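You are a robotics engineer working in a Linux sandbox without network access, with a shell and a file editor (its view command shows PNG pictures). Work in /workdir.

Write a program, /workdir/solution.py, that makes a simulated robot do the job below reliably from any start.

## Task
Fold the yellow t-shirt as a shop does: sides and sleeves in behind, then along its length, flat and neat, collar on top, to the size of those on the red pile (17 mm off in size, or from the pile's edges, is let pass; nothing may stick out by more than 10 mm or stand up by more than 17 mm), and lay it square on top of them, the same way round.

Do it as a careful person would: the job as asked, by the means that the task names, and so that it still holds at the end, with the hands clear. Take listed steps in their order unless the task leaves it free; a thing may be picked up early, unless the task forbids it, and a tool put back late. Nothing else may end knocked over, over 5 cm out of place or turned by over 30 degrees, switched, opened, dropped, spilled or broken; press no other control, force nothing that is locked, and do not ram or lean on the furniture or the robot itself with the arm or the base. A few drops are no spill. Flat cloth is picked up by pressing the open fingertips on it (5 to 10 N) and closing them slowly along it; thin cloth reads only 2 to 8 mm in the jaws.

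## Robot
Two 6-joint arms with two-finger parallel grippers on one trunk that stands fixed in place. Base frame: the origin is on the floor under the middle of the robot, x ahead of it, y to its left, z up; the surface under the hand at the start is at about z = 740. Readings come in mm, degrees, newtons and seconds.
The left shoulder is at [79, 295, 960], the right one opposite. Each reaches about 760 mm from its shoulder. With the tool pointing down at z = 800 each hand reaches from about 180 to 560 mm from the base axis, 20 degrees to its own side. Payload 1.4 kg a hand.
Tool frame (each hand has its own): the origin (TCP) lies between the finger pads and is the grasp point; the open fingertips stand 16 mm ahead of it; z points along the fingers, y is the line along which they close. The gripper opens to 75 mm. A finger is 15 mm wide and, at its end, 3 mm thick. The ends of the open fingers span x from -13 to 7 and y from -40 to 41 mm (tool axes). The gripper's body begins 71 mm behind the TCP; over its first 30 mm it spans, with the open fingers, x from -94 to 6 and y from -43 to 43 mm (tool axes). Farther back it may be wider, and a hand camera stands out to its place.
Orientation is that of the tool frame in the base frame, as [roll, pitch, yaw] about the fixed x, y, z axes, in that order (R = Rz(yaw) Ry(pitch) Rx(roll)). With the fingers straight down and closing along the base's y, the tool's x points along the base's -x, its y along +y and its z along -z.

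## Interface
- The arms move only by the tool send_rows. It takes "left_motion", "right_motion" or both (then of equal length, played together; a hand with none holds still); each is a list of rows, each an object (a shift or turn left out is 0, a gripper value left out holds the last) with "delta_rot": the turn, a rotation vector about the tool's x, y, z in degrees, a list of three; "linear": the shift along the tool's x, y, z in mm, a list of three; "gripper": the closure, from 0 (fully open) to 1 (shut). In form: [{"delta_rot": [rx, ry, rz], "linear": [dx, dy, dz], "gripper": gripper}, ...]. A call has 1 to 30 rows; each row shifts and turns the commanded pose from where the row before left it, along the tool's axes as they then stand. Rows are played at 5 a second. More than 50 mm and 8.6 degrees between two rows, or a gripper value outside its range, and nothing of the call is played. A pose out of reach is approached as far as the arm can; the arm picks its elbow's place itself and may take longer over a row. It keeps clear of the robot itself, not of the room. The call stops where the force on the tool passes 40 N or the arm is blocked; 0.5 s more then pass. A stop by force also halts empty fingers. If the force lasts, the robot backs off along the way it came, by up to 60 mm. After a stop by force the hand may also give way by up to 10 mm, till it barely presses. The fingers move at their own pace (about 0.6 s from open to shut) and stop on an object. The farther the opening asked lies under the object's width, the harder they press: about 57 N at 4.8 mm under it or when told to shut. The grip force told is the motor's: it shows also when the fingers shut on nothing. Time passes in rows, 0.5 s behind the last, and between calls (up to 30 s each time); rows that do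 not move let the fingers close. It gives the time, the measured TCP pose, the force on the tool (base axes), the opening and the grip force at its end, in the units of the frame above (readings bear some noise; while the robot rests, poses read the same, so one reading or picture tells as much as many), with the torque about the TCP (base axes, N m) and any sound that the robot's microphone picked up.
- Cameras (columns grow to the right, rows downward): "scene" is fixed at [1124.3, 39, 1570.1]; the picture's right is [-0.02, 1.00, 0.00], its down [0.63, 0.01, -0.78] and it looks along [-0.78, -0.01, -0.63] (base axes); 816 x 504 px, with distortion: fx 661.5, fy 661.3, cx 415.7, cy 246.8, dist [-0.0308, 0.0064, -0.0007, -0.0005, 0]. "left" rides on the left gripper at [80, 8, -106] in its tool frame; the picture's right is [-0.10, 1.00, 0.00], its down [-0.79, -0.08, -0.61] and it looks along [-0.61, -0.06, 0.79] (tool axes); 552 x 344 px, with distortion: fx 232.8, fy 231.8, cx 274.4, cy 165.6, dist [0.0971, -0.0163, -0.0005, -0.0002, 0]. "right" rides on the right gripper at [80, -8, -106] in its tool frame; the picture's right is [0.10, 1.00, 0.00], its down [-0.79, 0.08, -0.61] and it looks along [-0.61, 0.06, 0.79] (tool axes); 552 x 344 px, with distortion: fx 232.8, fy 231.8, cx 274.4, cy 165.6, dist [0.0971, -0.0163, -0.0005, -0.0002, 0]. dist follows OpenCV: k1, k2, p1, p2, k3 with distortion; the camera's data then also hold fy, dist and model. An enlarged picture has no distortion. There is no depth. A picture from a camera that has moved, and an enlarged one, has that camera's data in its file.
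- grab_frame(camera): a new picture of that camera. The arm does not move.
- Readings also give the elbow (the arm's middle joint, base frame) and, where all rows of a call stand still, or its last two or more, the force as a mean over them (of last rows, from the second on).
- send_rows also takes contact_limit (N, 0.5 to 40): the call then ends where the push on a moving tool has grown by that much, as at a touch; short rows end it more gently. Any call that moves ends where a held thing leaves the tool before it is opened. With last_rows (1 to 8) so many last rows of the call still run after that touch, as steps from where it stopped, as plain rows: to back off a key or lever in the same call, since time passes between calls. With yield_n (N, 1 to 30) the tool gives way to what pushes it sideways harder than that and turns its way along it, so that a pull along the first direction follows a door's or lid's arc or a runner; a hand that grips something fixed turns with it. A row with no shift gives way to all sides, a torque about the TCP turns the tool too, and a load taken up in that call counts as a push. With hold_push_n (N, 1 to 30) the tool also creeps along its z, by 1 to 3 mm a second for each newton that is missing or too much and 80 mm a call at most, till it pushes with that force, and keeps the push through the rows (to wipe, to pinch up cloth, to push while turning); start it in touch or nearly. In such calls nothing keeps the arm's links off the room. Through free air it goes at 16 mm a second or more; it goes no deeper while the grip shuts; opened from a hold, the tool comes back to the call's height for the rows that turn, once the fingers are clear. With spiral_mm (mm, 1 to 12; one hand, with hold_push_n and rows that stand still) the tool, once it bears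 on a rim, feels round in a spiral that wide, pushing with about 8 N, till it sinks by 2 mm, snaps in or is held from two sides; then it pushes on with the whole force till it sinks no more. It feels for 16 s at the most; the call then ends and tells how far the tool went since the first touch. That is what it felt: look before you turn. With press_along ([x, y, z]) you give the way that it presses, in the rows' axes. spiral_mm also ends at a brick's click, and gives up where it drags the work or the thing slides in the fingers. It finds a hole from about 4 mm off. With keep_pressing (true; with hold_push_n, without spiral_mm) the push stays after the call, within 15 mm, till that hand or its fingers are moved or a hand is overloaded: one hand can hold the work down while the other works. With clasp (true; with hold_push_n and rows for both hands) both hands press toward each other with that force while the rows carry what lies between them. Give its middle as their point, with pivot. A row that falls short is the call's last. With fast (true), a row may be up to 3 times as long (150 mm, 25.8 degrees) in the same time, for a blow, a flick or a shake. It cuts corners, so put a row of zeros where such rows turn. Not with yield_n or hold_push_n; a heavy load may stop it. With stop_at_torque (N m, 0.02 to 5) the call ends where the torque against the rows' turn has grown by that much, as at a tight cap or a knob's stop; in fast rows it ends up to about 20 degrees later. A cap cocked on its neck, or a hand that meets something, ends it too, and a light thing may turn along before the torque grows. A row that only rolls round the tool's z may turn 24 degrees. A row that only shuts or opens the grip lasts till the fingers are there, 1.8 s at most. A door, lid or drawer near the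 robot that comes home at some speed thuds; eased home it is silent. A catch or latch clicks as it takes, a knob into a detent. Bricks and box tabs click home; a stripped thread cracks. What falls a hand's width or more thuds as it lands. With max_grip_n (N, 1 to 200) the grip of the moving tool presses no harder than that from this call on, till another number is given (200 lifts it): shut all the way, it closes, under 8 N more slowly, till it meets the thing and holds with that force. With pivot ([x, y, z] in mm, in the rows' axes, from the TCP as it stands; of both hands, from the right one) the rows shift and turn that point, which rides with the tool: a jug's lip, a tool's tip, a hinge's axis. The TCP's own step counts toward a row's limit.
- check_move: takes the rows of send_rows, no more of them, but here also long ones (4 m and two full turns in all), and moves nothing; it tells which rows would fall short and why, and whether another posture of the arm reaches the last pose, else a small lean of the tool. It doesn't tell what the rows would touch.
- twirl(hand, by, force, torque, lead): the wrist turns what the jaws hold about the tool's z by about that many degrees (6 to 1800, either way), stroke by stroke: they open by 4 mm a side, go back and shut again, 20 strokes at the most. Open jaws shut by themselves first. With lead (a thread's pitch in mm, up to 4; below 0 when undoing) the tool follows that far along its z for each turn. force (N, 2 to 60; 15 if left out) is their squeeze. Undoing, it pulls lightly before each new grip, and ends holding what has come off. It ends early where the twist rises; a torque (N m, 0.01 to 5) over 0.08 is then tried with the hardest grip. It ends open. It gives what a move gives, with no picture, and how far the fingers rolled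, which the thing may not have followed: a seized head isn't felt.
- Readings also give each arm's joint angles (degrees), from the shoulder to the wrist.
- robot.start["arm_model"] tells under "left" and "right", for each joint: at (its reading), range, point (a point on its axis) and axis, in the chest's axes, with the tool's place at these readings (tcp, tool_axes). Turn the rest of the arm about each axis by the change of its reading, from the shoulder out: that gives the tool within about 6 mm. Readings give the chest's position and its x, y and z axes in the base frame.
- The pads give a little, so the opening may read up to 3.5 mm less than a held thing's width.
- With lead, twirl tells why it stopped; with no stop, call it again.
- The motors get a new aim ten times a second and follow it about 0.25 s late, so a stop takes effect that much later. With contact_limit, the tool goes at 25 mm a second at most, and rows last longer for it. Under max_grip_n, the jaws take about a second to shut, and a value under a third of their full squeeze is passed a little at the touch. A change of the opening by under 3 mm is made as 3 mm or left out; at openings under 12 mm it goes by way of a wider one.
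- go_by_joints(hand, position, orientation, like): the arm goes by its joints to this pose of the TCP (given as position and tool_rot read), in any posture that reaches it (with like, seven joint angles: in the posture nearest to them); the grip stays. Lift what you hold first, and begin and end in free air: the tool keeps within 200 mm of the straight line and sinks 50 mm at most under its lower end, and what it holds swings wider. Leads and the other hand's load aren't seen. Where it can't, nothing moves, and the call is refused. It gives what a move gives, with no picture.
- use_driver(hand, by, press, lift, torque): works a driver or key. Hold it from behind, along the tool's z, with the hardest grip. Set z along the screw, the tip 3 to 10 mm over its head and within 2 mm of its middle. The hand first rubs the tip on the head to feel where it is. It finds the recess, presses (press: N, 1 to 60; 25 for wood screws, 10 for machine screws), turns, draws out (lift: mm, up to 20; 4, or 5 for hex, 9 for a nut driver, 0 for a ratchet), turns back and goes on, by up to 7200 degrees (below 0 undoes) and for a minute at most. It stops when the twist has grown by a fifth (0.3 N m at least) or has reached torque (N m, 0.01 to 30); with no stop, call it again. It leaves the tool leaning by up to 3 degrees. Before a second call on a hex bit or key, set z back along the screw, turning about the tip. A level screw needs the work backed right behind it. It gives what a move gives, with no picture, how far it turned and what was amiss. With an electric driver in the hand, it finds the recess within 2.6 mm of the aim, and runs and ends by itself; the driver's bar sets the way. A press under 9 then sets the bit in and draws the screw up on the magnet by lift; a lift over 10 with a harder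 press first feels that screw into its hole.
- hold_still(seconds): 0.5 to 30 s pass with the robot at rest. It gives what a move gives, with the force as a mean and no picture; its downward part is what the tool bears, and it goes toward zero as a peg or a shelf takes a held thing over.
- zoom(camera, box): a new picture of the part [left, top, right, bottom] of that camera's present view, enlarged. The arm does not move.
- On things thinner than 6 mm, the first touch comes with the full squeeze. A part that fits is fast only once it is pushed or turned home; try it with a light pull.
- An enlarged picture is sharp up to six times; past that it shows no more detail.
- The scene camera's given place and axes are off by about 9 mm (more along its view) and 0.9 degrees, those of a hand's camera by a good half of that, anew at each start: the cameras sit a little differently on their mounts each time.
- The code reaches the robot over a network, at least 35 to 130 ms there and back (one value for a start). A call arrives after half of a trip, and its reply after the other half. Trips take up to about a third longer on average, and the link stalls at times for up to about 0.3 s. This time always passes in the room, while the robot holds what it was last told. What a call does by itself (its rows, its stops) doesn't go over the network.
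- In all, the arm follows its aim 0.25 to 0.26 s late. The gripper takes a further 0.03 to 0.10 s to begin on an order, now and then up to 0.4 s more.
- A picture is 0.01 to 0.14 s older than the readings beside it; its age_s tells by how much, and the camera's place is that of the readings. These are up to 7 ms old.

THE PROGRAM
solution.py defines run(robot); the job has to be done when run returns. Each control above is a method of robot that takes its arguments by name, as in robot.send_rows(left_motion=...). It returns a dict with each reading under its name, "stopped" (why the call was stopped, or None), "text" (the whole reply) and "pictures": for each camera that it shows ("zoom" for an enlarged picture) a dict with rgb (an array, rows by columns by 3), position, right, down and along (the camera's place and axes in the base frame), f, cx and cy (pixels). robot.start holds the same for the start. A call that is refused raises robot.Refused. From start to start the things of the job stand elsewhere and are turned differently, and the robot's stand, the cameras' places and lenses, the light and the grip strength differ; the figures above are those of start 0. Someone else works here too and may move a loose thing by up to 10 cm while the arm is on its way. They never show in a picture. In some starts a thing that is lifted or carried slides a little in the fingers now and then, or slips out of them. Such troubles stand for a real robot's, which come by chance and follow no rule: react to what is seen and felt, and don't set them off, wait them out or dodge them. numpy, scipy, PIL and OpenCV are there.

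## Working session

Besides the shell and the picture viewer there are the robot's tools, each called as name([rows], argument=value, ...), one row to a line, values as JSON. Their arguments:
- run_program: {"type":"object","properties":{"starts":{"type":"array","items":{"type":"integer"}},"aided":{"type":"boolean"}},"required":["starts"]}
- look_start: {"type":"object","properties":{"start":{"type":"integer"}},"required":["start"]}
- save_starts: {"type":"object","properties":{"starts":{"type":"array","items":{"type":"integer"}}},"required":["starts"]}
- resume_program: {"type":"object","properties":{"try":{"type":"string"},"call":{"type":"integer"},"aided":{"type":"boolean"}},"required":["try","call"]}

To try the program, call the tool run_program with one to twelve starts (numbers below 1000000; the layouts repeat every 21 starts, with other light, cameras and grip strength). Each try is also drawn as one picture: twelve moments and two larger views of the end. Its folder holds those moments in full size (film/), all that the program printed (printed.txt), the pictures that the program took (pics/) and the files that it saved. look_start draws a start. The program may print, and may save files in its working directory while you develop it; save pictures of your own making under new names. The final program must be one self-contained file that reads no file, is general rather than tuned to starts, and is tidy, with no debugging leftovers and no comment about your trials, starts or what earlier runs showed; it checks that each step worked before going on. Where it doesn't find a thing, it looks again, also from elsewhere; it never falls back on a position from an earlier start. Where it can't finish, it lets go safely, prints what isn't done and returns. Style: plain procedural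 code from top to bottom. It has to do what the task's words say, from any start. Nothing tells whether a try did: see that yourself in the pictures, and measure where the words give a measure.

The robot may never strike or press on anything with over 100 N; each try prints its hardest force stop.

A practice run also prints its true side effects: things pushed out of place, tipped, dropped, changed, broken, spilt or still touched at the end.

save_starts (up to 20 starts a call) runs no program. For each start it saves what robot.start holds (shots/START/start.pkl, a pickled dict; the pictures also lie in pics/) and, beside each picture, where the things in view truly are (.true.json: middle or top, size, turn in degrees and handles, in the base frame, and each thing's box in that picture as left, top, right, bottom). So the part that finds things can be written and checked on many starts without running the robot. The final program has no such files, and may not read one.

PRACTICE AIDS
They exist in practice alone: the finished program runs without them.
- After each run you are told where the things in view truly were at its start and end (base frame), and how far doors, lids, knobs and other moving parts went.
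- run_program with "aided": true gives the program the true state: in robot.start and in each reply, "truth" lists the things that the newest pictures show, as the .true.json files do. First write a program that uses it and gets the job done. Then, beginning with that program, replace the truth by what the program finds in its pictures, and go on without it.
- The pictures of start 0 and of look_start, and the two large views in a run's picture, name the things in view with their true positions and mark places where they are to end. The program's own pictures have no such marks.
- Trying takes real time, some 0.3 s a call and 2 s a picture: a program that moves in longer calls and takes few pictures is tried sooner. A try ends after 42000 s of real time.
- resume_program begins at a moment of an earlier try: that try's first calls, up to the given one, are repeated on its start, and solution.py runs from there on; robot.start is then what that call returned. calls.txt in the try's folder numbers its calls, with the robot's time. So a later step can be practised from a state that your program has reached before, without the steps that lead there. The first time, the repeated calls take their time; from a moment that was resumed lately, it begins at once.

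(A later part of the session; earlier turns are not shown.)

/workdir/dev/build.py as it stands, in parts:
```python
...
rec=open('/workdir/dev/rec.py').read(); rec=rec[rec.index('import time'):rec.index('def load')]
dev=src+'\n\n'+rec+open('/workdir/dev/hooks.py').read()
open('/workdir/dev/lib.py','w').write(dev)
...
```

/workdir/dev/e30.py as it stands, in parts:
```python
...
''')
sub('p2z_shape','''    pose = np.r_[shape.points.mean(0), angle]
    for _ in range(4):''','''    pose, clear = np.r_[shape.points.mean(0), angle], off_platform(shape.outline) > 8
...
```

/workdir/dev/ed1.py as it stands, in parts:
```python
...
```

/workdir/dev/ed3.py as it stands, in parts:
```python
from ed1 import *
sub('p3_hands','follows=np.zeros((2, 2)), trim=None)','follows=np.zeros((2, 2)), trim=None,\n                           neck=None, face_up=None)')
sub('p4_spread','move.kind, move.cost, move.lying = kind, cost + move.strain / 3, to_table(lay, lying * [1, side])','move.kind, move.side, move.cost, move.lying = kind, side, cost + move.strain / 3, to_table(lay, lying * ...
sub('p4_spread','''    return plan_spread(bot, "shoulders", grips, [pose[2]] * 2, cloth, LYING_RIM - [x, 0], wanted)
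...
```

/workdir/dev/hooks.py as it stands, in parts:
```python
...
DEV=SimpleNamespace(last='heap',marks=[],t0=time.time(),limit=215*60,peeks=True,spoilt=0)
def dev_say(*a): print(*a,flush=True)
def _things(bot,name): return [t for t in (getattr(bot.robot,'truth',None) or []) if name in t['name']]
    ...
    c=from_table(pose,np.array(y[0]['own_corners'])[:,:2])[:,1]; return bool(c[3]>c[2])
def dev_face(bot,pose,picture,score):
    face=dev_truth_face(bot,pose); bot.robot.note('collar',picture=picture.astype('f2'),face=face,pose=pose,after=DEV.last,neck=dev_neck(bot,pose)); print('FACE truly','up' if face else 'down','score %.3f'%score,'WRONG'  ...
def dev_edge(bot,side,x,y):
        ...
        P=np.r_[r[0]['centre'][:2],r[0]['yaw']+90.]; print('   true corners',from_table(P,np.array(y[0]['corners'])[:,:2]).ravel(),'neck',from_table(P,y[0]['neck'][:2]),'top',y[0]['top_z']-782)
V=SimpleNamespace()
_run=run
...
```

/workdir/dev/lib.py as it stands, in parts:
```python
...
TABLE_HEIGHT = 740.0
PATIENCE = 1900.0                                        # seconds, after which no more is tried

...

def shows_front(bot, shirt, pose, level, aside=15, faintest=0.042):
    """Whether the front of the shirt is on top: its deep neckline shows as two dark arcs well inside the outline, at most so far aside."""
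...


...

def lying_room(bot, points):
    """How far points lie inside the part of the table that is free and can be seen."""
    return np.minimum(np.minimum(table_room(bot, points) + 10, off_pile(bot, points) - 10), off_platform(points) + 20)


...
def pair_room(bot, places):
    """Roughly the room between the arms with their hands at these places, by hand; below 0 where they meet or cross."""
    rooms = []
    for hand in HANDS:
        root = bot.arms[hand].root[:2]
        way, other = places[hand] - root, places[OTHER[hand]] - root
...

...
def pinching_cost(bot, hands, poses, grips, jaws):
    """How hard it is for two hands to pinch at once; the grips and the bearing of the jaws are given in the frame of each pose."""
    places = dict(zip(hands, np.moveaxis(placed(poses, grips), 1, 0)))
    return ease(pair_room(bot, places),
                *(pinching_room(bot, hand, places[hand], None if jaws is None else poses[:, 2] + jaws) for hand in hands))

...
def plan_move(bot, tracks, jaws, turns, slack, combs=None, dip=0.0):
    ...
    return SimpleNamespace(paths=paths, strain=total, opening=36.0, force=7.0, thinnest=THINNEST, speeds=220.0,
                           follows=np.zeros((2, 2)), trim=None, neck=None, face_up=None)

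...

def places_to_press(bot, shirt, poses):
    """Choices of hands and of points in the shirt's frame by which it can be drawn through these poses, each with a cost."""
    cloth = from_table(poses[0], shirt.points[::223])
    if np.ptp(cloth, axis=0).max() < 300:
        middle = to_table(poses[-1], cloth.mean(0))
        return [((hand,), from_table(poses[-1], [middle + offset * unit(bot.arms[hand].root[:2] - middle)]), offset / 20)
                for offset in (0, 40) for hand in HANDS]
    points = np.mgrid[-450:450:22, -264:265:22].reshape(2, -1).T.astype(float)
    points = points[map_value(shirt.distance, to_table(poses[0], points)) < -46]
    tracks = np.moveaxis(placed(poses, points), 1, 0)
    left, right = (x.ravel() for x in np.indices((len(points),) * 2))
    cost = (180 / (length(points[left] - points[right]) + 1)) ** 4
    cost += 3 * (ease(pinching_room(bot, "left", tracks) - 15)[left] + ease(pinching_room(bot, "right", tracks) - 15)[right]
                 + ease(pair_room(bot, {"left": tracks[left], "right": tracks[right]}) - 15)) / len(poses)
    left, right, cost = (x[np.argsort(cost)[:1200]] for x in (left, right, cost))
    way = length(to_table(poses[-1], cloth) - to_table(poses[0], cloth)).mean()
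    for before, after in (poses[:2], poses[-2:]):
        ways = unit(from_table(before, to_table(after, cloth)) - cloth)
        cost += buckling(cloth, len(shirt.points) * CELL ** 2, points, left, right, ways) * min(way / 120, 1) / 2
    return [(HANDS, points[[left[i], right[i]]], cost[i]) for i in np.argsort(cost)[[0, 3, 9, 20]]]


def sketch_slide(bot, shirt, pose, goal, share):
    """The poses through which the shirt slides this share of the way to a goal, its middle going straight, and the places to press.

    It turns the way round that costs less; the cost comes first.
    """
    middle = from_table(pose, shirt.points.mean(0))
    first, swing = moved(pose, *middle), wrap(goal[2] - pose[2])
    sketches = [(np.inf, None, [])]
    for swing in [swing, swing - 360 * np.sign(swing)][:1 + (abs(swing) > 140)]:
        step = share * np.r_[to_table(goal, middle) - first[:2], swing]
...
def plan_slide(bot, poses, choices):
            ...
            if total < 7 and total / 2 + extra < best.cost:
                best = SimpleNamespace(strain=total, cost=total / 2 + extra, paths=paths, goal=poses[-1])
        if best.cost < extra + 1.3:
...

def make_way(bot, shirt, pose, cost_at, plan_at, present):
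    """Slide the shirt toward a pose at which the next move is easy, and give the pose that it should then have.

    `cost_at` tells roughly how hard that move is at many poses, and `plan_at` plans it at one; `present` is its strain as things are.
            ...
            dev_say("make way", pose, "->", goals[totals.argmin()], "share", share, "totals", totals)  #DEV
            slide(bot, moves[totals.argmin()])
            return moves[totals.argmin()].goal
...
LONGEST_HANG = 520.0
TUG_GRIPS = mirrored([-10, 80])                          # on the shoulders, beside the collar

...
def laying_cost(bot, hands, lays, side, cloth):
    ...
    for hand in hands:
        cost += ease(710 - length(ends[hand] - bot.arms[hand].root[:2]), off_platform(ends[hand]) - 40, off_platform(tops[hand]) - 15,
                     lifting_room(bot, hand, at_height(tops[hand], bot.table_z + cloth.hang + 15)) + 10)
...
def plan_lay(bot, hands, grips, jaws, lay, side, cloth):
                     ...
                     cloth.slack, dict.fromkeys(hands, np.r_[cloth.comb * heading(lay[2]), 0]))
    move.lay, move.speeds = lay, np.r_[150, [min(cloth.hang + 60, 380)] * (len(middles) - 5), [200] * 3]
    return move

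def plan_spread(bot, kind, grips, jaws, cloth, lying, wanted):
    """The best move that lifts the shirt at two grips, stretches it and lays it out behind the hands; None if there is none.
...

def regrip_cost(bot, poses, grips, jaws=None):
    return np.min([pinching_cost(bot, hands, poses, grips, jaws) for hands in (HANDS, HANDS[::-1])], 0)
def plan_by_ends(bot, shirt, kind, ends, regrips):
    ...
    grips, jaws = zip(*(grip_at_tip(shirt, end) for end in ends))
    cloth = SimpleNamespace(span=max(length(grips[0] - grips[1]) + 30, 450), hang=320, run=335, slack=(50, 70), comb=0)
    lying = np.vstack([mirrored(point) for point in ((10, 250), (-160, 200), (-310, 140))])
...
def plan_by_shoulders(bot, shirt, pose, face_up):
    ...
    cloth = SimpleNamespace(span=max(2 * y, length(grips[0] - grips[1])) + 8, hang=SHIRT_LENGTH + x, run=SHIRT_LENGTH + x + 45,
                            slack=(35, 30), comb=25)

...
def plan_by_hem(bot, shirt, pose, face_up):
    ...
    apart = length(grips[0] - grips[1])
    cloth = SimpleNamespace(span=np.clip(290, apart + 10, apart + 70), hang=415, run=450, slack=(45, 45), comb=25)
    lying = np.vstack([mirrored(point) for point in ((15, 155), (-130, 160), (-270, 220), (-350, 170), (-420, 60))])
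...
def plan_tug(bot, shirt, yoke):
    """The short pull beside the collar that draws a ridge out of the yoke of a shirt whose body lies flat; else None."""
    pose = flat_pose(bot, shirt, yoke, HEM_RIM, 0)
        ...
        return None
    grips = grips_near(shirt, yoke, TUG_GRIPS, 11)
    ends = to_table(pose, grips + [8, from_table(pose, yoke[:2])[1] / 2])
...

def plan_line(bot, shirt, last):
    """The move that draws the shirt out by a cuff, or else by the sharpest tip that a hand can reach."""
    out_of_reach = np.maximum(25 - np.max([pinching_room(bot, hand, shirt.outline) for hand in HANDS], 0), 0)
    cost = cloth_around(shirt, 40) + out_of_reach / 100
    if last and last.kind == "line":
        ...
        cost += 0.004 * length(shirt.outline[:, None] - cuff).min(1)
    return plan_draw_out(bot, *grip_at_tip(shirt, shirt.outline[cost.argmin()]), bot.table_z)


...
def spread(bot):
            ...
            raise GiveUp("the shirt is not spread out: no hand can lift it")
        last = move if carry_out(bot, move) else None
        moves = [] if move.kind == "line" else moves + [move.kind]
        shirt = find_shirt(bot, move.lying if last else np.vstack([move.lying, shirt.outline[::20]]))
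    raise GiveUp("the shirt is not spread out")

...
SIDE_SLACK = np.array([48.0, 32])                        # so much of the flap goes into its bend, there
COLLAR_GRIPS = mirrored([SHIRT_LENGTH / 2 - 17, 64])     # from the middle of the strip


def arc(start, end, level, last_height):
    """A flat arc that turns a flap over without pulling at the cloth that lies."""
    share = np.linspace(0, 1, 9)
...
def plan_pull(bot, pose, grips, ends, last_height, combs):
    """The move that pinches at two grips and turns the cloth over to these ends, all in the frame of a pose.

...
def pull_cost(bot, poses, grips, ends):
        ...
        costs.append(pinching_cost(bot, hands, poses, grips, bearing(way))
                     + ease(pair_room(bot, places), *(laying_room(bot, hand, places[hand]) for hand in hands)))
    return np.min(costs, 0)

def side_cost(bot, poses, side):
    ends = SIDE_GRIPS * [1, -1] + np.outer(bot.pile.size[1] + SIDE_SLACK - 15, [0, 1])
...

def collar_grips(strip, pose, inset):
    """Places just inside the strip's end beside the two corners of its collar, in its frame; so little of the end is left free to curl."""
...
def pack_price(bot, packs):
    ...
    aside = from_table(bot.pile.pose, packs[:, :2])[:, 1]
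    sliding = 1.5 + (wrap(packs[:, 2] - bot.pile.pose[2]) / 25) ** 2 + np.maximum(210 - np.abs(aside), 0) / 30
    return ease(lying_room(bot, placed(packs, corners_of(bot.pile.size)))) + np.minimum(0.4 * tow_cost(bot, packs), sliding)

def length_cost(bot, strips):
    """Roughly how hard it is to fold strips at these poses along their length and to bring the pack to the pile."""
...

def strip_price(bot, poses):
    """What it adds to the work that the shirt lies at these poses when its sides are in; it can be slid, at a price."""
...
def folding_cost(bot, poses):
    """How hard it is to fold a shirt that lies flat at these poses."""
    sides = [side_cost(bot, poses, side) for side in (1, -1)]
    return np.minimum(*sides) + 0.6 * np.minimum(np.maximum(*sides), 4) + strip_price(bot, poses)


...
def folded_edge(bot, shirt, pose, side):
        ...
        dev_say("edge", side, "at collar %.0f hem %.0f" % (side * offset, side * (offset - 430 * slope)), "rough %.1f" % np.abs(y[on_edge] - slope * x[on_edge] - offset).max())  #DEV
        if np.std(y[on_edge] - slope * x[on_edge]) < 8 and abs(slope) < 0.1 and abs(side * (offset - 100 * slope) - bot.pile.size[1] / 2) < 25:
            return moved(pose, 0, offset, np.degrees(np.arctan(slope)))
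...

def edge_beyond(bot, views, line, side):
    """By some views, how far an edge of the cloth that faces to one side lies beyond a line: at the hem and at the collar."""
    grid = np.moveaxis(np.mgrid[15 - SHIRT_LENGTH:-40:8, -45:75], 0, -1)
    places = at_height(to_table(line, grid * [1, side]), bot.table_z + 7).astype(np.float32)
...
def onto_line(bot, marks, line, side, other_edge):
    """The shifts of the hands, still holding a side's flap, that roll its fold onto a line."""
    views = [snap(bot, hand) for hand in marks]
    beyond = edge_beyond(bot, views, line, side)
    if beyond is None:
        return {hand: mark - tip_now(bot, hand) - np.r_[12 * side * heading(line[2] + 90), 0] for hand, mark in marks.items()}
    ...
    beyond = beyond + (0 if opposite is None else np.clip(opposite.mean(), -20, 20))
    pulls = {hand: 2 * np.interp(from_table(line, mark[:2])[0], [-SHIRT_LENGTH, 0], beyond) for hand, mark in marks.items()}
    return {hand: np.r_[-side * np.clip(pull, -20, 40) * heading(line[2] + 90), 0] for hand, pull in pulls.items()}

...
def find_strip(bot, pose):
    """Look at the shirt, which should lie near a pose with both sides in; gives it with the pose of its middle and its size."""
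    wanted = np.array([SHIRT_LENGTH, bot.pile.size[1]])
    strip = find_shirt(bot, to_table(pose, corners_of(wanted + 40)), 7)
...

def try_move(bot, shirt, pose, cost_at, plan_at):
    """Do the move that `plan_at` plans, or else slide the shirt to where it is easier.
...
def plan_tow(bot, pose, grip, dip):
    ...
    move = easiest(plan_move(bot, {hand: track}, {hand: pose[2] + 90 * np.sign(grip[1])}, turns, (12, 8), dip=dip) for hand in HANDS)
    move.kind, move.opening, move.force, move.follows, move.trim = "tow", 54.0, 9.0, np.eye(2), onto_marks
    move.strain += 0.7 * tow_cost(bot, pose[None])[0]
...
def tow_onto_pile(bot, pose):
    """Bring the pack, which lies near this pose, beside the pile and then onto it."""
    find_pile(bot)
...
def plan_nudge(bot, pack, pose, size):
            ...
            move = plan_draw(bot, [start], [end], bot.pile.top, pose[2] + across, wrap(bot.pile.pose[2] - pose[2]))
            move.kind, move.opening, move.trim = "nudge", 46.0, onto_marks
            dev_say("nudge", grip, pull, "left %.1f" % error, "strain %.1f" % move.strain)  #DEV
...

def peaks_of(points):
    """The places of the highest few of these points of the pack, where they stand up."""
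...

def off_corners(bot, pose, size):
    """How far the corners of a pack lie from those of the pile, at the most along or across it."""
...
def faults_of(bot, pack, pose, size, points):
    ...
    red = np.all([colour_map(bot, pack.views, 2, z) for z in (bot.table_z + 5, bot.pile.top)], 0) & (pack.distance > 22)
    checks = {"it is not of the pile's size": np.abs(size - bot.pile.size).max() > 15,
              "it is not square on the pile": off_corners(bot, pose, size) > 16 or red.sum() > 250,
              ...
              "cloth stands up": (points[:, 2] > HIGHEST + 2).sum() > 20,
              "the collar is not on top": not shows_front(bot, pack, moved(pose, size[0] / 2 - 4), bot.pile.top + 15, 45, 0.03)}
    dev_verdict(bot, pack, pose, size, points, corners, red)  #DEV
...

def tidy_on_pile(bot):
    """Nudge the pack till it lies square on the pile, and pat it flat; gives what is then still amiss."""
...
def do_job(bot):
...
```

```bash
cd /workdir/dev; cat > e31.py <<'E'
from ed1 import *
sub('p0_head','PATIENCE = 1900.0','PATIENCE = 2600.0')
# ---- face
between_('p2z_shape','def shows_front(',None,'''def shows_front(bot, shirt, pose, level, folded=False):
    """Whether the front of the shirt is on top: its deep neckline shows as two dark arcs well inside the outline.

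    On a flat shirt the arcs have to run on unbroken, which tells them from creases. On a folded one they may be bent or lie aside.
    """
    grid = to_table(pose, np.moveaxis(np.mgrid[25:-116:-1, -90:91], 0, -1))
    picture = close_up(bot, at_height(grid, level))
    blur, aside, faintest = (0.8, 45, 0.03) if folded else (1.3, 15, 0.012)
    light = np.log(cv2.GaussianBlur(picture, (0, 0), blur) + 4)
    seams = np.minimum(cv2.morphologyEx(light, cv2.MORPH_BLACKHAT, disk(4)), 0.15) * (map_value(shirt.distance, grid) < -19)
    depth, bend, middle, y = np.meshgrid(np.arange(45, 90.0), np.arange(0.008, 0.02, 0.002), np.arange(-aside, aside + 1, 3), np.arange(-30, 31, 2))
    arcs = np.array([ndimage.map_coordinates(seams, [25 + depth - inner - tighter * bend * y ** 2, 90 + middle + y], order=1)
                     for inner, tighter in ((0, 1), (13, 1.25))])
    darkness = (arcs.mean(-1) if folded else np.percentile(arcs, 35, -1)).min(0).max()
    dev_face(bot, pose, picture, darkness, faintest)  #DEV
    return darkness > faintest
''')
sub('p6_pile','bot.pile.top + 15, 45, 0.03)}','bot.pile.top + 15, True)}')
# ---- hands
sub('p3_hands','''    rooms = []
    for hand in HANDS:
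        root = bot.arms[hand].root[:2]''','''    if len(places) < 2:
        return np.array([np.inf])
    rooms = []
    for hand in HANDS:
        root = bot.arms[hand].root[:2]''')
sub('p3_hands','"""How hard it is for two hands to pinch at once;','"""How hard it is for one hand to pinch, or for two at once;')
sub('p3_hands','poses[:, 2] + jaws) for hand in hands))','poses[:, 2] + jaws) for hand in places))')
between_('p3_hands','def places_to_press(','def sketch_slide(','''def places_to_press(bot, shirt, poses):
    """Choices of hands and of points in the shirt's frame by which it can be drawn through these poses, the cheapest first.

    A pack goes by one hand. Larger cloth needs two, unless it hardly turns and can trail behind one.
    """
    cloth = from_table(poses[0], shirt.points[::223])
    middle = to_table(poses[-1], cloth.mean(0))
    if np.ptp(cloth, axis=0).max() < 300:
        return [((hand,), from_table(poses[-1], [middle + offset * unit(bot.arms[hand].root[:2] - middle)]), offset / 20)
                for offset in (0, 40) for hand in HANDS]
    points = np.mgrid[-450:450:22, -264:265:22].reshape(2, -1).T.astype(float)
    points = points[map_value(shirt.distance, to_table(poses[0], points)) < -46]
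    tracks = np.moveaxis(placed(poses, points), 1, 0)
    reach = {hand: 3 * ease(pinching_room(bot, hand, tracks) - 15) / len(poses) for hand in HANDS}
    left, right = (x.ravel() for x in np.indices((len(points),) * 2))
    cost = ((180 / (length(points[left] - points[right]) + 1)) ** 4 + reach["left"][left] + reach["right"][right]
            + 3 * ease(pair_room(bot, {"left": tracks[left], "right": tracks[right]}) - 15) / len(poses))
    left, right, cost = (x[np.argsort(cost)[:1200]] for x in (left, right, cost))
    way = length(to_table(poses[-1], cloth) - to_table(poses[0], cloth)).mean()
    for before, after in (poses[:2], poses[-2:]):
        ways = unit(from_table(before, to_table(after, cloth)) - cloth)
        cost += buckling(cloth, len(shirt.points) * CELL ** 2, points, left, right, ways) * min(way / 120, 1) / 2
    choices = [(HANDS, points[[left[i], right[i]]], cost[i]) for i in np.argsort(cost)[[0, 3, 9, 20]]]
    ahead, aside = from_table(np.r_[cloth.mean(0), bearing(from_table(poses[0], middle) - cloth.mean(0))], points).T
    for hand in HANDS:
        cost = 5 + ((poses[-1, 2] - poses[0, 2]) / 8) ** 2 + (aside / 20) ** 2 + ((ahead.max() - ahead) / 50) ** 2 + reach[hand]
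        choices.append(((hand,), points[[cost.argmin()]], cost.min()))
    return sorted(choices, key=lambda choice: choice[2])[:4]


''')
sub('p3_hands','best = SimpleNamespace(strain=total, cost=total / 2 + extra, paths=paths, goal=poses[-1])','best = SimpleNamespace(kind="slide", strain=total, cost=total / 2 + extra, paths=paths, goal=poses[-1])')
sub('p3_hands','''def make_way(bot, shirt, pose, cost_at, plan_at, present):
    """Slide the shirt toward a pose at which the next move is easy, and give the pose that it should then have.
''','''def plan_way(bot, shirt, pose, cost_at, plan_at, present):
    """The slide toward a pose at which the next move is easy; None if there is none. One that goes only part of the way costs more.
''')
between_('p3_hands','''            slide(bot, moves[totals.argmin()])''',None,'''            move = moves[totals.argmin()]
            move.cost += 8 * (1 - share) ** 0.5
            return move
    return None


def try_move(bot, shirt, pose, *ways):
    """Do the next move in the cheapest of these ways, or slide the shirt to where that is easier.

    Each way is a handicap and the two functions that plan_way takes. Gives the move if it was done, False if it
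    failed and None after a slide; and the pose at which the shirt is then to be looked for.
    """
    best, lowest = None, 6 * EASY
    for handicap, cost_at, plan_at in sorted(ways, key=lambda way: way[0]):
        if handicap < lowest:
            move = plan_at(pose)
            move.cost = 2 * max(move.strain - EASY, (cost_at(pose[None])[0] - EASY - 5) / 3, 0)
            dev_say("try at", pose, "handicap", handicap, "strain %.1f" % move.strain, "rough %.1f" % cost_at(pose[None])[0])  #DEV
            way = move.cost > 0 and plan_way(bot, shirt, pose, cost_at, plan_at, move.strain)
            move = way if way and way.cost < 6 + move.cost else move
            if handicap + move.cost < lowest:
                best, lowest = move, handicap + move.cost
    if best is None:
        raise Spoilt("the shirt is not folded: the arms can't reach round it")
    if best.kind == "slide":
        slide(bot, best)
        return None, best.goal
    return carry_out(bot, best) and best, pose
''')
# ---- fold
sub('p5_fold','''COLLAR_GRIPS = mirrored([SHIRT_LENGTH / 2 - 17, 64])     # from the middle of the strip
''','''COLLAR_GRIPS = mirrored([SHIRT_LENGTH / 2 - 17, 64])     # from the middle of the strip
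NECK_GRIP = np.array([[SHIRT_LENGTH / 2 - 27, 0]])
SPREADING = 7.0                                          # by so much the folded shirt widens as it settles
ONE_HANDED = 6.0                                         # the handicap of a fold by one hand
''')
sub('p5_fold','"""The move that pinches at two grips and turns','"""The move that pinches at one or two grips and turns')
sub('p5_fold','*(laying_room(bot, hand, places[hand]) for hand in hands)))','*(laying_room(bot, hand, places[hand]) for hand in places)))')
between_('p5_fold','def side_cost(','def collar_grips(','''def side_cost(bot, poses, side, part=slice(None)):
    ends = SIDE_GRIPS * [1, -1] + np.outer(bot.pile.size[1] + SIDE_SLACK - 15, [0, 1])
    return pull_cost(bot, poses, SIDE_GRIPS[part] * [1, side], ends[part] * [1, side])


def one_handed_side_cost(bot, poses, side):
    return side_cost(bot, poses, side, [0]) + side_cost(bot, poses, side, [1])


''')
sub('p5_fold','''    sliding = 1.5 + (wrap(packs[:, 2] - bot.pile.pose[2]) / 25) ** 2 + np.maximum(210 - np.abs(aside), 0) / 30''',
'''    sliding = 1.5 + np.abs(wrap(packs[:, 2] - bot.pile.pose[2])) / 45 + np.clip(210 - np.abs(aside), 0, 90) / 30''')
between_('p5_fold','def length_cost(','def strip_price(','''def length_cost(bot, strips, grips=COLLAR_GRIPS):
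    """Roughly how hard it is to fold strips at these poses along their length and to bring the pack to the pile."""
    return pull_cost(bot, strips, grips, collar_ends(bot, grips, SHIRT_LENGTH)) + pack_price(bot, pack_after(bot, strips))


''')
sub('p5_fold','''    """How hard it is to fold a shirt that lies flat at these poses."""
    sides = [side_cost(bot, poses, side) for side in (1, -1)]
    return np.minimum(*sides) + 0.6 * np.minimum(np.maximum(*sides), 4) + strip_price(bot, poses)
''','''    """How hard it is to fold a shirt that lies flat at these poses: by two hands, or where it lies by one."""
    sides = [side_cost(bot, poses, side) for side in (1, -1)]
    alone = sum(one_handed_side_cost(bot, poses, side) for side in (1, -1)) + length_cost(bot, moved(poses, -SHIRT_LENGTH / 2), NECK_GRIP)
    return np.minimum(np.minimum(*sides) + 0.6 * np.minimum(np.maximum(*sides), 4) + strip_price(bot, poses), ONE_HANDED + 0.5 * alone)
''')
sub('p5_fold','''def edge_beyond(bot, views, line, side):
    """By some views, how far an edge of the cloth that faces to one side lies beyond a line: at the hem and at the collar."""
    grid = np.moveaxis(np.mgrid[15 - SHIRT_LENGTH:-40:8, -45:75], 0, -1)''','''def edge_beyond(bot, views, line, side, stretch=(-SHIRT_LENGTH, 0)):
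    """By some views, how far a stretch of an edge that faces to one side lies beyond a line: its course at the hem and at the collar."""
    grid = np.moveaxis(np.mgrid[max(stretch[0], 15 - SHIRT_LENGTH):min(stretch[1], -40):8, -45:75], 0, -1)''')
sub('p5_fold','''    """The shifts of the hands, still holding a side's flap, that roll its fold onto a line."""
    views = [snap(bot, hand) for hand in marks]
    beyond = edge_beyond(bot, views, line, side)
''','''    """The shifts of the hands, still holding a side's flap, that roll its fold onto a line; one hand minds only the part beside it."""
    views = [snap(bot, hand) for hand in marks]
    along = from_table(line, np.array(list(marks.values()))[:, :2])[:, 0]
    beyond = edge_beyond(bot, views, line, side, (along.min() - 90, along.max() + 90))
''')
sub('p5_fold','''    pulls = {hand: 2 * np.interp(from_table(line, mark[:2])[0], [-SHIRT_LENGTH, 0], beyond) for hand, mark in marks.items()}
    return {hand: np.r_[-side * np.clip(pull, -20, 40) * heading(line[2] + 90), 0] for hand, pull in pulls.items()}''',
'''    pulls = np.clip(2 * np.interp(along, [-SHIRT_LENGTH, 0], beyond), -20, 40)
    return {hand: np.r_[-side * pull * heading(line[2] + 90), 0] for hand, pull in zip(marks, pulls)}''')
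sub('p5_fold','abs(side * (offset - 100 * slope) - bot.pile.size[1] / 2) < 25','abs(side * (offset - 100 * slope) - (bot.pile.size[1] - SPREADING) / 2) < 25')
sub('p5_fold','''    wanted = np.array([SHIRT_LENGTH, bot.pile.size[1]])''','''    wanted = np.array([SHIRT_LENGTH, bot.pile.size[1] - SPREADING])''')
between_('p5_fold','def try_move(',None,'''def side_way(bot, grips, ends, opening, trim, outlook):
    """The two functions that try_move takes, for turning a side over at these grips; `outlook` prices what comes after it."""
    def plan_at(pose):
        move = plan_pull(bot, pose, grips, ends, 22, [(25, 8 if x > -300 else -3) for x, _ in grips])
        move.kind, move.opening, move.trim = "side", opening, trim
        return move

    return lambda poses: pull_cost(bot, poses, grips, ends) + outlook(poses), plan_at


def fold_side(bot, shirt, pose, side, folded_side):
    """Fold one side in with its sleeve, by both hands at once or else bit by bit; gives the pose at which the shirt then lies."""
    def next_by_both(poses):
        return strip_price(bot, poses) if folded_side else 0.4 * np.minimum(side_cost(bot, poses, -side), 4)

    def next_by_one(poses):
        last = 0.3 * length_cost(bot, moved(poses, -SHIRT_LENGTH / 2), NECK_GRIP) + (0 if folded_side else 0.3 * one_handed_side_cost(bot, poses, -side))
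        return side_cost(bot, poses, side, [second]) * (len(left) - 1) + np.minimum(last, 4)

    def trim(bot, marks):
        return onto_line(bot, marks, line, side, other_edge)

    misses, left, width = 0, [0, 1], bot.pile.size[1] - SPREADING
    left = dev_order(left)  #DEV
    second = left[1]
    for _ in range(9):
        if len(left) == 2:
            other_edge = folded_edge(bot, shirt, pose, folded_side) if folded_side else None
            line = moved(other_edge, 0, side * width, side * 0.7) if folded_side else moved(through_neck(shirt, pose), 0, side * width / 2)
        grips = grips_near(shirt, pose, np.array([sleeve_tip(shirt, pose, side), HEM_CORNER * [1, side]]), 13 + 3 * misses)
        beyond = from_table(line, to_table(pose, grips))
        if len(left) == 1 and side * beyond[second, 1] < 0:
            return pose
        ends = from_table(pose, to_table(line, beyond * [1, -1] + np.outer(np.minimum(SIDE_SLACK, 0.6 * np.abs(beyond[:, 1])), [0, side])))
        dev_line(line, side)  #DEV
        ways = [(ONE_HANDED, *side_way(bot, grips[left[:1]], ends[left[:1]], 26 + 5 * misses, trim, next_by_one)),
                (4 * misses, *side_way(bot, grips, ends, 26 + 5 * misses, trim, next_by_both))]
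        ways = dev_ways(ways)  #DEV
        move, pose = try_move(bot, shirt, pose, *ways[:len(left)])
        misses, left = misses + (move is False), left[len(move.paths):] if move else left
        if not left:
            return pose
        if move:
            shirt = find_shirt(bot, to_table(pose, SHIRT_CORNERS), 5)
        elif len(left) == 2:
            shirt, pose = find_unfolded(bot, pose, folded_side)
        else:
            shirt = find_shirt(bot, to_table(pose, SHIRT_CORNERS), 5)
    raise Spoilt("a side is not folded in")


def length_way(bot, grips, strip_length, opening):
    """The two functions that try_move takes, for folding the strip along its length by these grips."""
    def plan_at(pose):
        move = plan_pull(bot, pose, grips, collar_ends(bot, grips, strip_length), 28, [(28, -6)] * 2)
        move.kind, move.opening, move.trim = "length", opening, onto_marks
        move.strain += 0.5 * pack_price(bot, pack_after(bot, pose[None]))[0]
        return move

    return lambda poses: length_cost(bot, poses, grips), plan_at


def fold_length(bot, pose):
    """Fold the collar end of the long strip, whose middle is near this pose, over its hem; gives the pose of the pack."""
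    misses = 0
    for _ in range(8):
        strip, pose, size = find_strip(bot, pose)
        corners = collar_grips(strip, pose, 10 + 4 * misses)
        neck = grips_near(strip, pose, corners.mean(0)[None], 10 + 4 * misses)
        move, pose = try_move(bot, strip, pose, *dev_ways([(2 * ONE_HANDED, *length_way(bot, neck, size[0], 32 + 4 * misses)),
                              (4 * misses, *length_way(bot, corners, size[0], 32 + 4 * misses))]))
        if move:
            return pack_after(bot, pose)
        misses += move is False
    raise Spoilt("the shirt is not folded along its length")


def fold(bot, shirt, pose):
    """Fold a shirt that lies flat and face down; gives the pose of the pack, which has the collar on top."""
    first = min((1, -1), key=lambda side: side_cost(bot, pose[None], side)[0])
    pose = fold_side(bot, shirt, pose, first, 0)
    shirt, pose = find_unfolded(bot, pose, first)
    pose = fold_side(bot, shirt, pose, -first, first)
    return fold_length(bot, moved(pose, -SHIRT_LENGTH / 2))
''')
E
python3 e31.py; grep -n "try_move\|make_way" parts/*.py
```

```text
parts/p3_hands.py:444:def try_move(bot, shirt, pose, *ways):
parts/p5_fold.py:164:    """The two functions that try_move takes, for turning a side over at these grips; `outlook` prices what comes after it."""
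parts/p5_fold.py:201:        move, pose = try_move(bot, shirt, pose, *ways[:len(left)])
parts/p5_fold.py:215:    """The two functions that try_move takes, for folding the strip along its length by these grips."""
parts/p5_fold.py:232:        move, pose = try_move(bot, strip, pose, *dev_ways([(2 * ONE_HANDED, *length_way(bot, neck, size[0], 32 + 4 * misses)),
parts/p6_pile.py:68:        done, goal = try_move(bot, pack, pose, lambda poses: tow_cost(bot, poses), plan_at)
```

```bash
cd /workdir/runs; for s in 23 24 25 27 28 31 35 42 43 47 54 55; do echo -n "$s: "; grep -h "^MOVE \(shoulders\|hem\|slide\)" 030_start$s/printed.txt | awk '{printf "%s%s ", substr($2,1,2), $6}'; echo; done; grep -h "try at" 030_start{23,24,42,47,55}/printed.txt | awk '{printf "%s/%s ", $(NF-2), $NF}'
```

```text
23: he9.5 sh5.6 he9.0 sh5.1 sl0.9 sl1.1 
24: he17.4 sh6.9 he14.4 sh10.8 he8.3 sl15.3 sl7.0 sl0.4 
25: sh10.1 sh9.0 sl1.3 he10.9 he6.6 sl2.3 sl4.0 sl0.3 he12.0 sh4.3 he6.8 sh13.5 sl2.4 sl4.4 sl0.3 
27: he11.2 sh7.9 he8.5 sh7.4 sh8.0 sh9.1 sl1.8 sl1.7 
28: he9.3 sh2.8 he5.3 sl1.6 sl2.3 sl0.6 he9.9 sh5.5 he5.9 sh3.0 he5.3 sh10.3 sl2.6 sl1.6 sl0.9 
31: he9.6 sh5.9 he6.4 sl1.6 sl2.0 he10.2 sh2.7 he5.1 sh4.3 he5.4 sl2.1 sh7.6 sh5.9 he7.2 sh5.5 sl1.2 sl1.9 he9.9 he9.5 
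35: he13.0 sh22.0 
42: he9.4 sh3.4 he5.3 sl2.2 sl1.2 sl0.2 he10.0 he9.5 sh7.4 he7.0 sl5.6 sl0.8 sl0.1 
43: sl0.4 sl1.8 sl0.5 
47: sh3.8 he5.9 sl1.3 sl1.4 sl0.3 
54: sh3.6 he4.9 sh11.4 he5.5 sh10.8 he5.4 he5.4 sl1.3 sl1.5 sl0.6 sh10.6 he9.0 sh2.7 he5.5 he5.7 sl1.3 sl1.3 he9.3 he9.1 
55: sh3.8 sl7.6 sh4.1 he5.7 sl6.4 sl0.8 sl0.7 sl0.7 sl0.1 he5.8 sh6.4 he7.7 sl13.5 sh4.4 he6.1 sl17.0 sl1.1 sl2.4 he10.3 sh3.7 he6.0 
3.6/1.9 114.2/46.6 0.9/2.9 13.7/42.6 1.7/2.4 2.0/2.5 1.4/1.4 1.5/2.7 114.1/83.5 0.5/2.4 116.7/51.9 7.6/16.3 92.4/131.6 0.6/0.4 2.4/2.0 114.2/62.6 1.3/3.2 120.3/37.3 4.6/7.3 42.8/60.9 0.7/0.6 2.3/3.6 113.9/87.7 1.2/2.4 115.4/18.4 4.5/7.1 16.8/23.4 0.8/0.5 1.1/2.1 114.8/60.9 0.7/2.8 11.6/46.2 3.8/3.9 19.2/27.1 0.5/0.4 1.2/5.3 114.0/81.7 1.5/2.0 114.0/83.8 1.0/2.9 117.9/76.2 114.7/40.9 108.6/43.0 8.7/41.7 56.4/61.4 1.2/0.4 1.8/3.0 114.4/70.3 1.8/2.7 114.1/77.8 1.1/3.4 161.3/151.4 141.6/87.1 25.7/39.7 
```

```bash
cd /workdir/dev; cat > e32.py <<'E'
from ed1 import *
between_('p5_fold','def fold_side(','def length_way(','''def side_grips(shirt, pose, side, line, misses):
    """Where to pinch a side's sleeve and hem, and where these go when it is folded on a line; in the shirt's frame."""
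    grips = grips_near(shirt, pose, np.array([sleeve_tip(shirt, pose, side), HEM_CORNER * [1, side]]), 13 + 3 * misses)
    x, y = from_table(line, to_table(pose, grips)).T
    return grips, from_table(pose, to_table(line, np.c_[x, side * np.minimum(SIDE_SLACK, 0.6 * side * y) - y]))


def fold_rest(bot, pose, side, line, trim, part):
    """Turn over the hem's corner of a side whose sleeve is in, unless it has come along."""
    for misses in range(3):
        grips, ends = side_grips(find_shirt(bot, to_table(pose, SHIRT_CORNERS), 5), pose, side, line, misses)
        dev_say("rest", grips, ends)  #DEV
        if side * (grips - ends)[part, 1] < 8:
            return
        move = side_way(bot, grips[[part]], ends[[part]], 26 + 5 * misses, trim, None)[1](pose)
        if move.strain < 5 * EASY and carry_out(bot, move):
            return
    raise Spoilt("a side is not folded in")


def fold_side(bot, shirt, pose, side, folded_side):
    """Fold one side in with its sleeve, by both hands at once or else bit by bit; gives the pose at which the shirt then lies."""
    def next_by_both(poses):
        return strip_price(bot, poses) if folded_side else 0.4 * np.minimum(side_cost(bot, poses, -side), 4)

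    def next_by_one(poses):
        later = length_cost(bot, moved(poses, -SHIRT_LENGTH / 2), NECK_GRIP) + (0 if folded_side else one_handed_side_cost(bot, poses, -side))
        return side_cost(bot, poses, side, [1 - FIRST]) + np.minimum(0.3 * later, 5)

    def trim(bot, marks):
        return onto_line(bot, marks, line, side, other_edge)

    misses, width = 0, bot.pile.size[1] - SPREADING
    for _ in range(8):
        other_edge = folded_edge(bot, shirt, pose, folded_side) if folded_side else None
        line = moved(other_edge, 0, side * width, side * 0.7) if folded_side else moved(through_neck(shirt, pose), 0, side * width / 2)
        grips, ends = side_grips(shirt, pose, side, line, misses)
        dev_line(line, side)  #DEV
        move, pose = try_move(bot, shirt, pose, (4 * misses, *side_way(bot, grips, ends, 26 + 5 * misses, trim, next_by_both)),
                              (ONE_HANDED, *side_way(bot, grips[[FIRST]], ends[[FIRST]], 26 + 5 * misses, trim, next_by_one)))
        if move:
            if len(move.paths) == 1:
                fold_rest(bot, pose, side, line, trim, 1 - FIRST)
            return pose
        misses += move is False
        shirt, pose = find_unfolded(bot, pose, folded_side)
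    raise Spoilt("a side is not folded in")


''')
sub('p5_fold','''        move, pose = try_move(bot, strip, pose, *dev_ways([(2 * ONE_HANDED, *length_way(bot, neck, size[0], 32 + 4 * misses)),
                              (4 * misses, *length_way(bot, corners, size[0], 32 + 4 * misses))]))''','''        move, pose = try_move(bot, strip, pose, (4 * misses, *length_way(bot, corners, size[0], 32 + 4 * misses)),
                              (2 * ONE_HANDED, *length_way(bot, neck, size[0], 32 + 4 * misses)))''')
sub('p5_fold','SPREADING = 7.0','FIRST = 0\nSPREADING = 7.0')
# ---- pile
sub('p6_pile','''        done, goal = try_move(bot, pack, pose, lambda poses: tow_cost(bot, poses), plan_at)
        if done:
            return
        misses, pose = misses + (done is not None), goal''','''        move, goal = try_move(bot, pack, pose, (0, lambda poses: tow_cost(bot, poses), plan_at))
        if move:
            return move.grip
        misses, pose = misses + (move is False), goal''')
sub('p6_pile','"""Bring the pack, which lies near this pose, beside the pile and then onto it."""','"""Bring the pack, which lies near this pose, beside the pile and then onto it; gives where on it it was pinched."""')
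sub('p6_pile','''move.follows, move.trim = "tow", 54.0, 9.0, np.eye(2), onto_marks''','''move.follows, move.trim, move.grip = "tow", 54.0, 9.0, np.eye(2), onto_marks, grip''')
sub('p6_pile','move.kind, move.opening, move.trim = "nudge", 46.0, onto_marks','move.kind, move.opening, move.trim, move.grip = "nudge", 46.0, onto_marks, grip')
between_('p6_pile','def peaks_of(','def off_corners(','''def places_to_pat(points, pinched):
    """The highest few of these points of the pack, where they stand up, and those of the pinched places that aren't near them."""
    points, places = points[points[:, 2] > HIGHEST - 6], []
    while len(points) and len(places) < 3:
        top = points[points[:, 2] >= points[:, 2].max() - 2, :2]
        places.append(top[length(top - top.mean(0)).argmin()])
        points = points[length(points[:, :2] - places[-1]) > 50]
    for place in pinched:
        if all(length(place - other) > 35 for other in places):
            places.append(place)
    return places


''')
sub('p6_pile','''np.abs(size - bot.pile.size).max() > 15,''','''(size - bot.pile.size < [-10, -11]).any() or (size - bot.pile.size > [15, 13]).any(),''')
between_('p6_pile','def tidy_on_pile(',None,'''def tidy_on_pile(bot, grip):
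    """Nudge the pack till it lies square on the pile, and pat it flat, also at this grip; gives what is then still amiss."""
    pinched, nudges, pats = [grip, *mirrored([bot.pile.size[0] / 2 - 15, 64])], 0, 0
    while True:
        pack, pose, size = find_pack(bot, bot.pile.pose, bot.pile.top)
        off = np.abs(from_table(bot.pile.pose, to_table(pose, corners_of(size))) - corners_of(size)).max()
        dev_say("ON PILE", from_table(bot.pile.pose, pose[:2]), "turn %.1f" % wrap(pose[2] - bot.pile.pose[2]), "size", size, "off %.1f" % off)  #DEV
        move = off > 7 and off_corners(bot, pose, size) > 13 and nudges < 6 and plan_nudge(bot, pack, pose, size)
        if move:
            carry_out(bot, move)
            pinched, nudges = [move.grip] + pinched, nudges + 1
            continue
        points = heights_of(bot, pack, pose)
        dev_heights(bot, pose, points)  #DEV
        places = places_to_pat(points if pats < 2 else points[:0], [to_table(pose, grip) for grip in pinched])
        if not places:
            return faults_of(bot, pack, pose, size, points)
        for place in places:
            pat(bot, place)
        pinched, pats = [], pats + 1
''')
sub('p7_run','''            tow_onto_pile(bot, fold(bot, *spread(bot)))
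            faults = tidy_on_pile(bot)''','''            pack = fold(bot, *spread(bot))
            faults = tidy_on_pile(bot, tow_onto_pile(bot, pack))''')
# ---- spread
sub('p3_hands','''def lying_room(bot, points):
    """How far points lie inside the part of the table that is free and can be seen."""
    return np.minimum(np.minimum(table_room(bot, points) + 10,''','''def lying_room(bot, points, overhang=10):
    """How far points lie inside the part of the table that is free and can be seen."""
    return np.minimum(np.minimum(table_room(bot, points) + overhang,''')
sub('p3_hands','trim=None, neck=None, face_up=None)','trim=None, then=None, neck=None, face_up=None)')
sub('p4_spread','off_platform(ends[hand]) - 40, off_platform(tops[hand]) - 15,','off_platform(ends[hand]) - 40, off_pile(bot, ends[hand]) - 35,\n                     off_platform(tops[hand]) - 15,')
between_('p4_spread','def plan_spread(','def regrip_cost(','''def lay_options(bot, grips, cloth, lying, wanted, further):
    """The most promising lays after which one hand draws the cloth on by `further`: the cost, the hands, the side and the lay of each."""
    options = []
    for side in (1, -1):
        lays = all_poses(bot)
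        rooms = lying_room(bot, placed(lays, np.vstack([lying * [1, side], mirrored([-cloth.run, 120])])), 10 + min(further, 120))
        lays, rooms = lays[rooms.min(1) > -50], rooms[rooms.min(1) > -50]
        common = ease(rooms) + wanted(moved(lays, further), side)
        if further:
            track = placed(lays, DRAW_GRIP + [[0, 0], [further, 0]])
            common += (3 + further / 100 + ease(lying_room(bot, placed(moved(lays, further), lying * [1, side])))
                       + np.min([ease(pinching_room(bot, hand, track) - 15) for hand in HANDS], 0))
        for hands in (HANDS, HANDS[::-1]):
            cost = (common + laying_cost(bot, hands, lays, side, cloth) + pinching_cost(bot, hands, np.zeros((1, 3)), grips, None)
                    + 0.5 * (swing_to(hands, bearing(grips[0] - grips[1]), lays, side) / 120) ** 2)
            options += [(cost[i], hands, side, lays[i]) for i in best_few(lays, cost, 4)]
    return sorted(options, key=lambda option: option[0])[:8]


def plan_spread(bot, kind, grips, jaws, cloth, lying, wanted):
    """The best move that lifts the shirt at two grips, stretches it and lays it out behind the hands; None if there is none.

    `lying` are points of the cloth in the frame of a lay in which the first grip ends on the left.
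    `wanted(lays, side)` gives the further cost of each lay in which the first grip ends on that side.
    Where the hands have little room in common, one of them then draws the cloth on.
    """
    best = None
    for further in cloth.further:
        if best and best.cost < 12:
            break
        for cost, hands, side, lay in lay_options(bot, grips, cloth, lying, wanted, further):
            if best and best.cost < cost + 1.5:
                break
            move = plan_lay(bot, hands, grips, jaws, lay, side, cloth)
            move.kind, move.side, move.cost, move.lay = kind, side, cost + move.strain / 3, moved(lay, further)
            move.lying = to_table(move.lay, lying * [1, side])
            if further:
                move.then = plan_slide(bot, np.linspace(lay, move.lay, 6), [((hand,), DRAW_GRIP, 0) for hand in HANDS])
                move.cost += move.then.cost / 2
            if move.strain < UNFIT - 3 and move.cost < (best.cost if best else np.inf):
                best = move
    return best


''')
sub('p4_spread','move.lay, move.speeds = lay, np.r_[150, [min','move.speeds = np.r_[150, [min')
sub('p4_spread','TUG_GRIPS = mirrored','DRAW_GRIP = np.array([[-45.0, 0]])                       # where cloth that has been laid is pressed to draw it on\nTUG_GRIPS = mirrored')
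sub('p4_spread','slack=(50, 70), comb=0)','slack=(50, 70), comb=0, further=[0])')
sub('p4_spread','slack=(35, 30), comb=25)','slack=(35, 30), comb=25, further=[0, 110, 210])')
sub('p4_spread','slack=(45, 45), comb=25)','slack=(45, 45), comb=25, further=[0, 110, 210])')
sub('p4_spread','''        last = move if carry_out(bot, move) else None
''','''        last = move if carry_out(bot, move) else None
        if last and last.then:
            slide(bot, last.then)
''')
between_('p4_spread','''    grips = grips_near(shirt, yoke, TUG_GRIPS, 11)''','def plan_line(','''    for points in (TUG_GRIPS, TUG_GRIPS.mean(0)[None]):
        grips = grips_near(shirt, yoke, points, 11)
        ends = to_table(pose, grips + [8, from_table(pose, yoke[:2])[1] / 2])
        move = plan_draw(bot, to_table(yoke, grips), ends, bot.table_z - 3, yoke[2], 0)
        move.kind, move.opening, move.lying, move.neck, move.face_up = "tug", 30.0, to_table(pose, LYING_RIM), pose[:2], False
        dev_say("tug? strain %.1f" % move.strain, from_table(pose, yoke[:2]))  #DEV
        if move.strain < 4 * EASY:
            return move


''')
sub('p4_spread','"""The short pull beside the collar that','"""The short pull at the collar that')
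sub('p4_spread','''    return plan_draw_out(bot, *grip_at_tip(shirt, shirt.outline[cost.argmin()]), bot.table_z)
''','''    for _ in range(5):
        tip = shirt.outline[cost.argmin()]
        grip, jaws = grip_at_tip(shirt, tip)
        move = plan_draw_out(bot, grip, jaws, bot.pile.top if off_pile(bot, grip) < -10 else bot.table_z)
        if move:
            return move
        cost += (length(shirt.outline - tip) < 50) + out_of_reach / 50
''')
sub('p4_spread','out_of_reach / 100','out_of_reach / 40')
s=open('hooks.py').read()
s=s.replace("def dev_face(bot,pose,picture,score):","def dev_face(bot,pose,picture,score,limit):").replace("(score>0.042)","(score>limit)")
s=s.replace("V=SimpleNamespace()","""V=SimpleNamespace(alone=int(os.environ.get('ALONE',START in ALONE)),first=int(os.environ.get('FIRST',START in HEM_FIRST)))
FIRST=V.first
_try=try_move
def try_move(bot,shirt,pose,*ways): return _try(bot,shirt,pose,*(ways[-1:] if V.alone else ways))""")
s=s.replace("def dev_say(","ALONE=[]; HEM_FIRST=[]\ndef dev_say(",1)
open('hooks.py','w').write(s)
m=open('mock.py').read()
a=m.index("        if k=='side':"); b=m.index("        if k=='length'")
m=m[:a]+'''        if k=='side':
            g=from_table(W.pose,tips[0][0]); sd=np.sign(g[1]); parts=[0,1] if len(tips)==2 else [int(g[0]<-300)]; W.fold|={(sd,p) for p in parts}; k+='%+d'%sd+('' if len(parts)==2 else 'sh'[parts[0]])
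            def half(sd):
                f=[(sd,p) in W.fold for p in (0,1)]; H=HALF_SHIRT
                return np.vstack([H[:3],[[-18,90]]]+([[[-173,90]]] if f[0] else [H[3:8]])+([[[-430,90]]] if f[1] else [H[8:9]])+[H[9:]])*[1,sd]
            W.own=np.vstack([half(1),half(-1)[::-1]])
        if k=='hem': 
            side=np.sign(from_table(move.lay,tips[0][1])[1]); W.pose=moved(move.lay,-417,rng.normal()*5,180+rng.normal()*2); W.own=SHIRT_CORNERS.copy(); W.face=W.face!=(move.side>0)
        if len(tips)==1 and k in('length','tug'): log('1:',move)
'''+m[b:]
m=m.replace("pat=0,tug=TUG)","pat=0,tug=TUG,fold=set())").replace("lib.shows_front=lambda b,s,p,l:","lib.shows_front=lambda b,s,p,l,f=0:")
m=m.replace("W.pose=moved(move.lay,50+","W.pose=moved(move.lay,50+").replace("        SLIDE(bot,move); W.pose=np.r_","        SLIDE(bot,move)\n        if W.cur is None or getattr(move,'draw',0): return log('DRAW',move)\n        W.pose=np.r_")
m=m.replace("        CARRY(bot,move); tips","        W.cur=None; CARRY(bot,move); tips")
m=m.replace("def mw(bot,shirt,pose,*a): W.cur=pose; return MW(bot,shirt,pose,*a)","def mw(bot,shirt,pose,*a): W.cur=pose; return MW(bot,shirt,pose,*a)").replace("lib.make_way=mw","lib.plan_way=mw").replace("lib.make_way,","lib.plan_way,").replace("len(W.log)>17","len(W.log)>30")
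open('mock.py','w').write(m)
E
python3 e32.py && python3 build.py && timeout 550 ./py mock.py 2u 14d 16u 17d
```

```text
2 up 30s T139 line:0 ends:1 shoulders@-15:1 side-1@-15:1 SLIDE@50:1 side+1@50:1 SLIDE@178:2 length@-2:1 tow(166,263,-0)@-0:0 pat@-0:0 pat@-0:0 pat@-0:0 pat@-0:0
14 dn 104s T140 line:1 ends:1 shoulders@-38:6!gap-23:carry_out<carry[22] shoulders@131:2 side+1@131:1 SLIDE@111:0 SLIDE@65:2!low-25:slide<sl[2]P side-1@65:1 SLIDE@112:1 SLIDE@132:1 length@-48:9 FAIL spoilt ["the shirt is not folded: the arms can't reach round it"]
16 up 53s T167 line:0 ends:1 shoulders@-27:2 side-1@-27:7!low-19:travel<come_down[7]P SLIDE@-26:0 side+1s@-26:0 side+1h@-26:0 1:@-26:2 length@154:2 SLIDE@34:0 tow(142,252,0)@38:0 nudge@34:0 pat@34:0 pat@34:0 pat@34:0 pat@34:0 pat@34:0
17 dn 48s T156 line:0 ends:1 shoulders@165:2 side+1s@165:1 side+1h@165:0 side-1s@165:0 side-1h@165:1 1:@165:2 length@-15:2 SLIDE@60:0 tow(159,259,0)@58:1 nudge@60:1 pat@60:0 pat@60:0 pat@60:0 pat@60:0 pat@60:0
```

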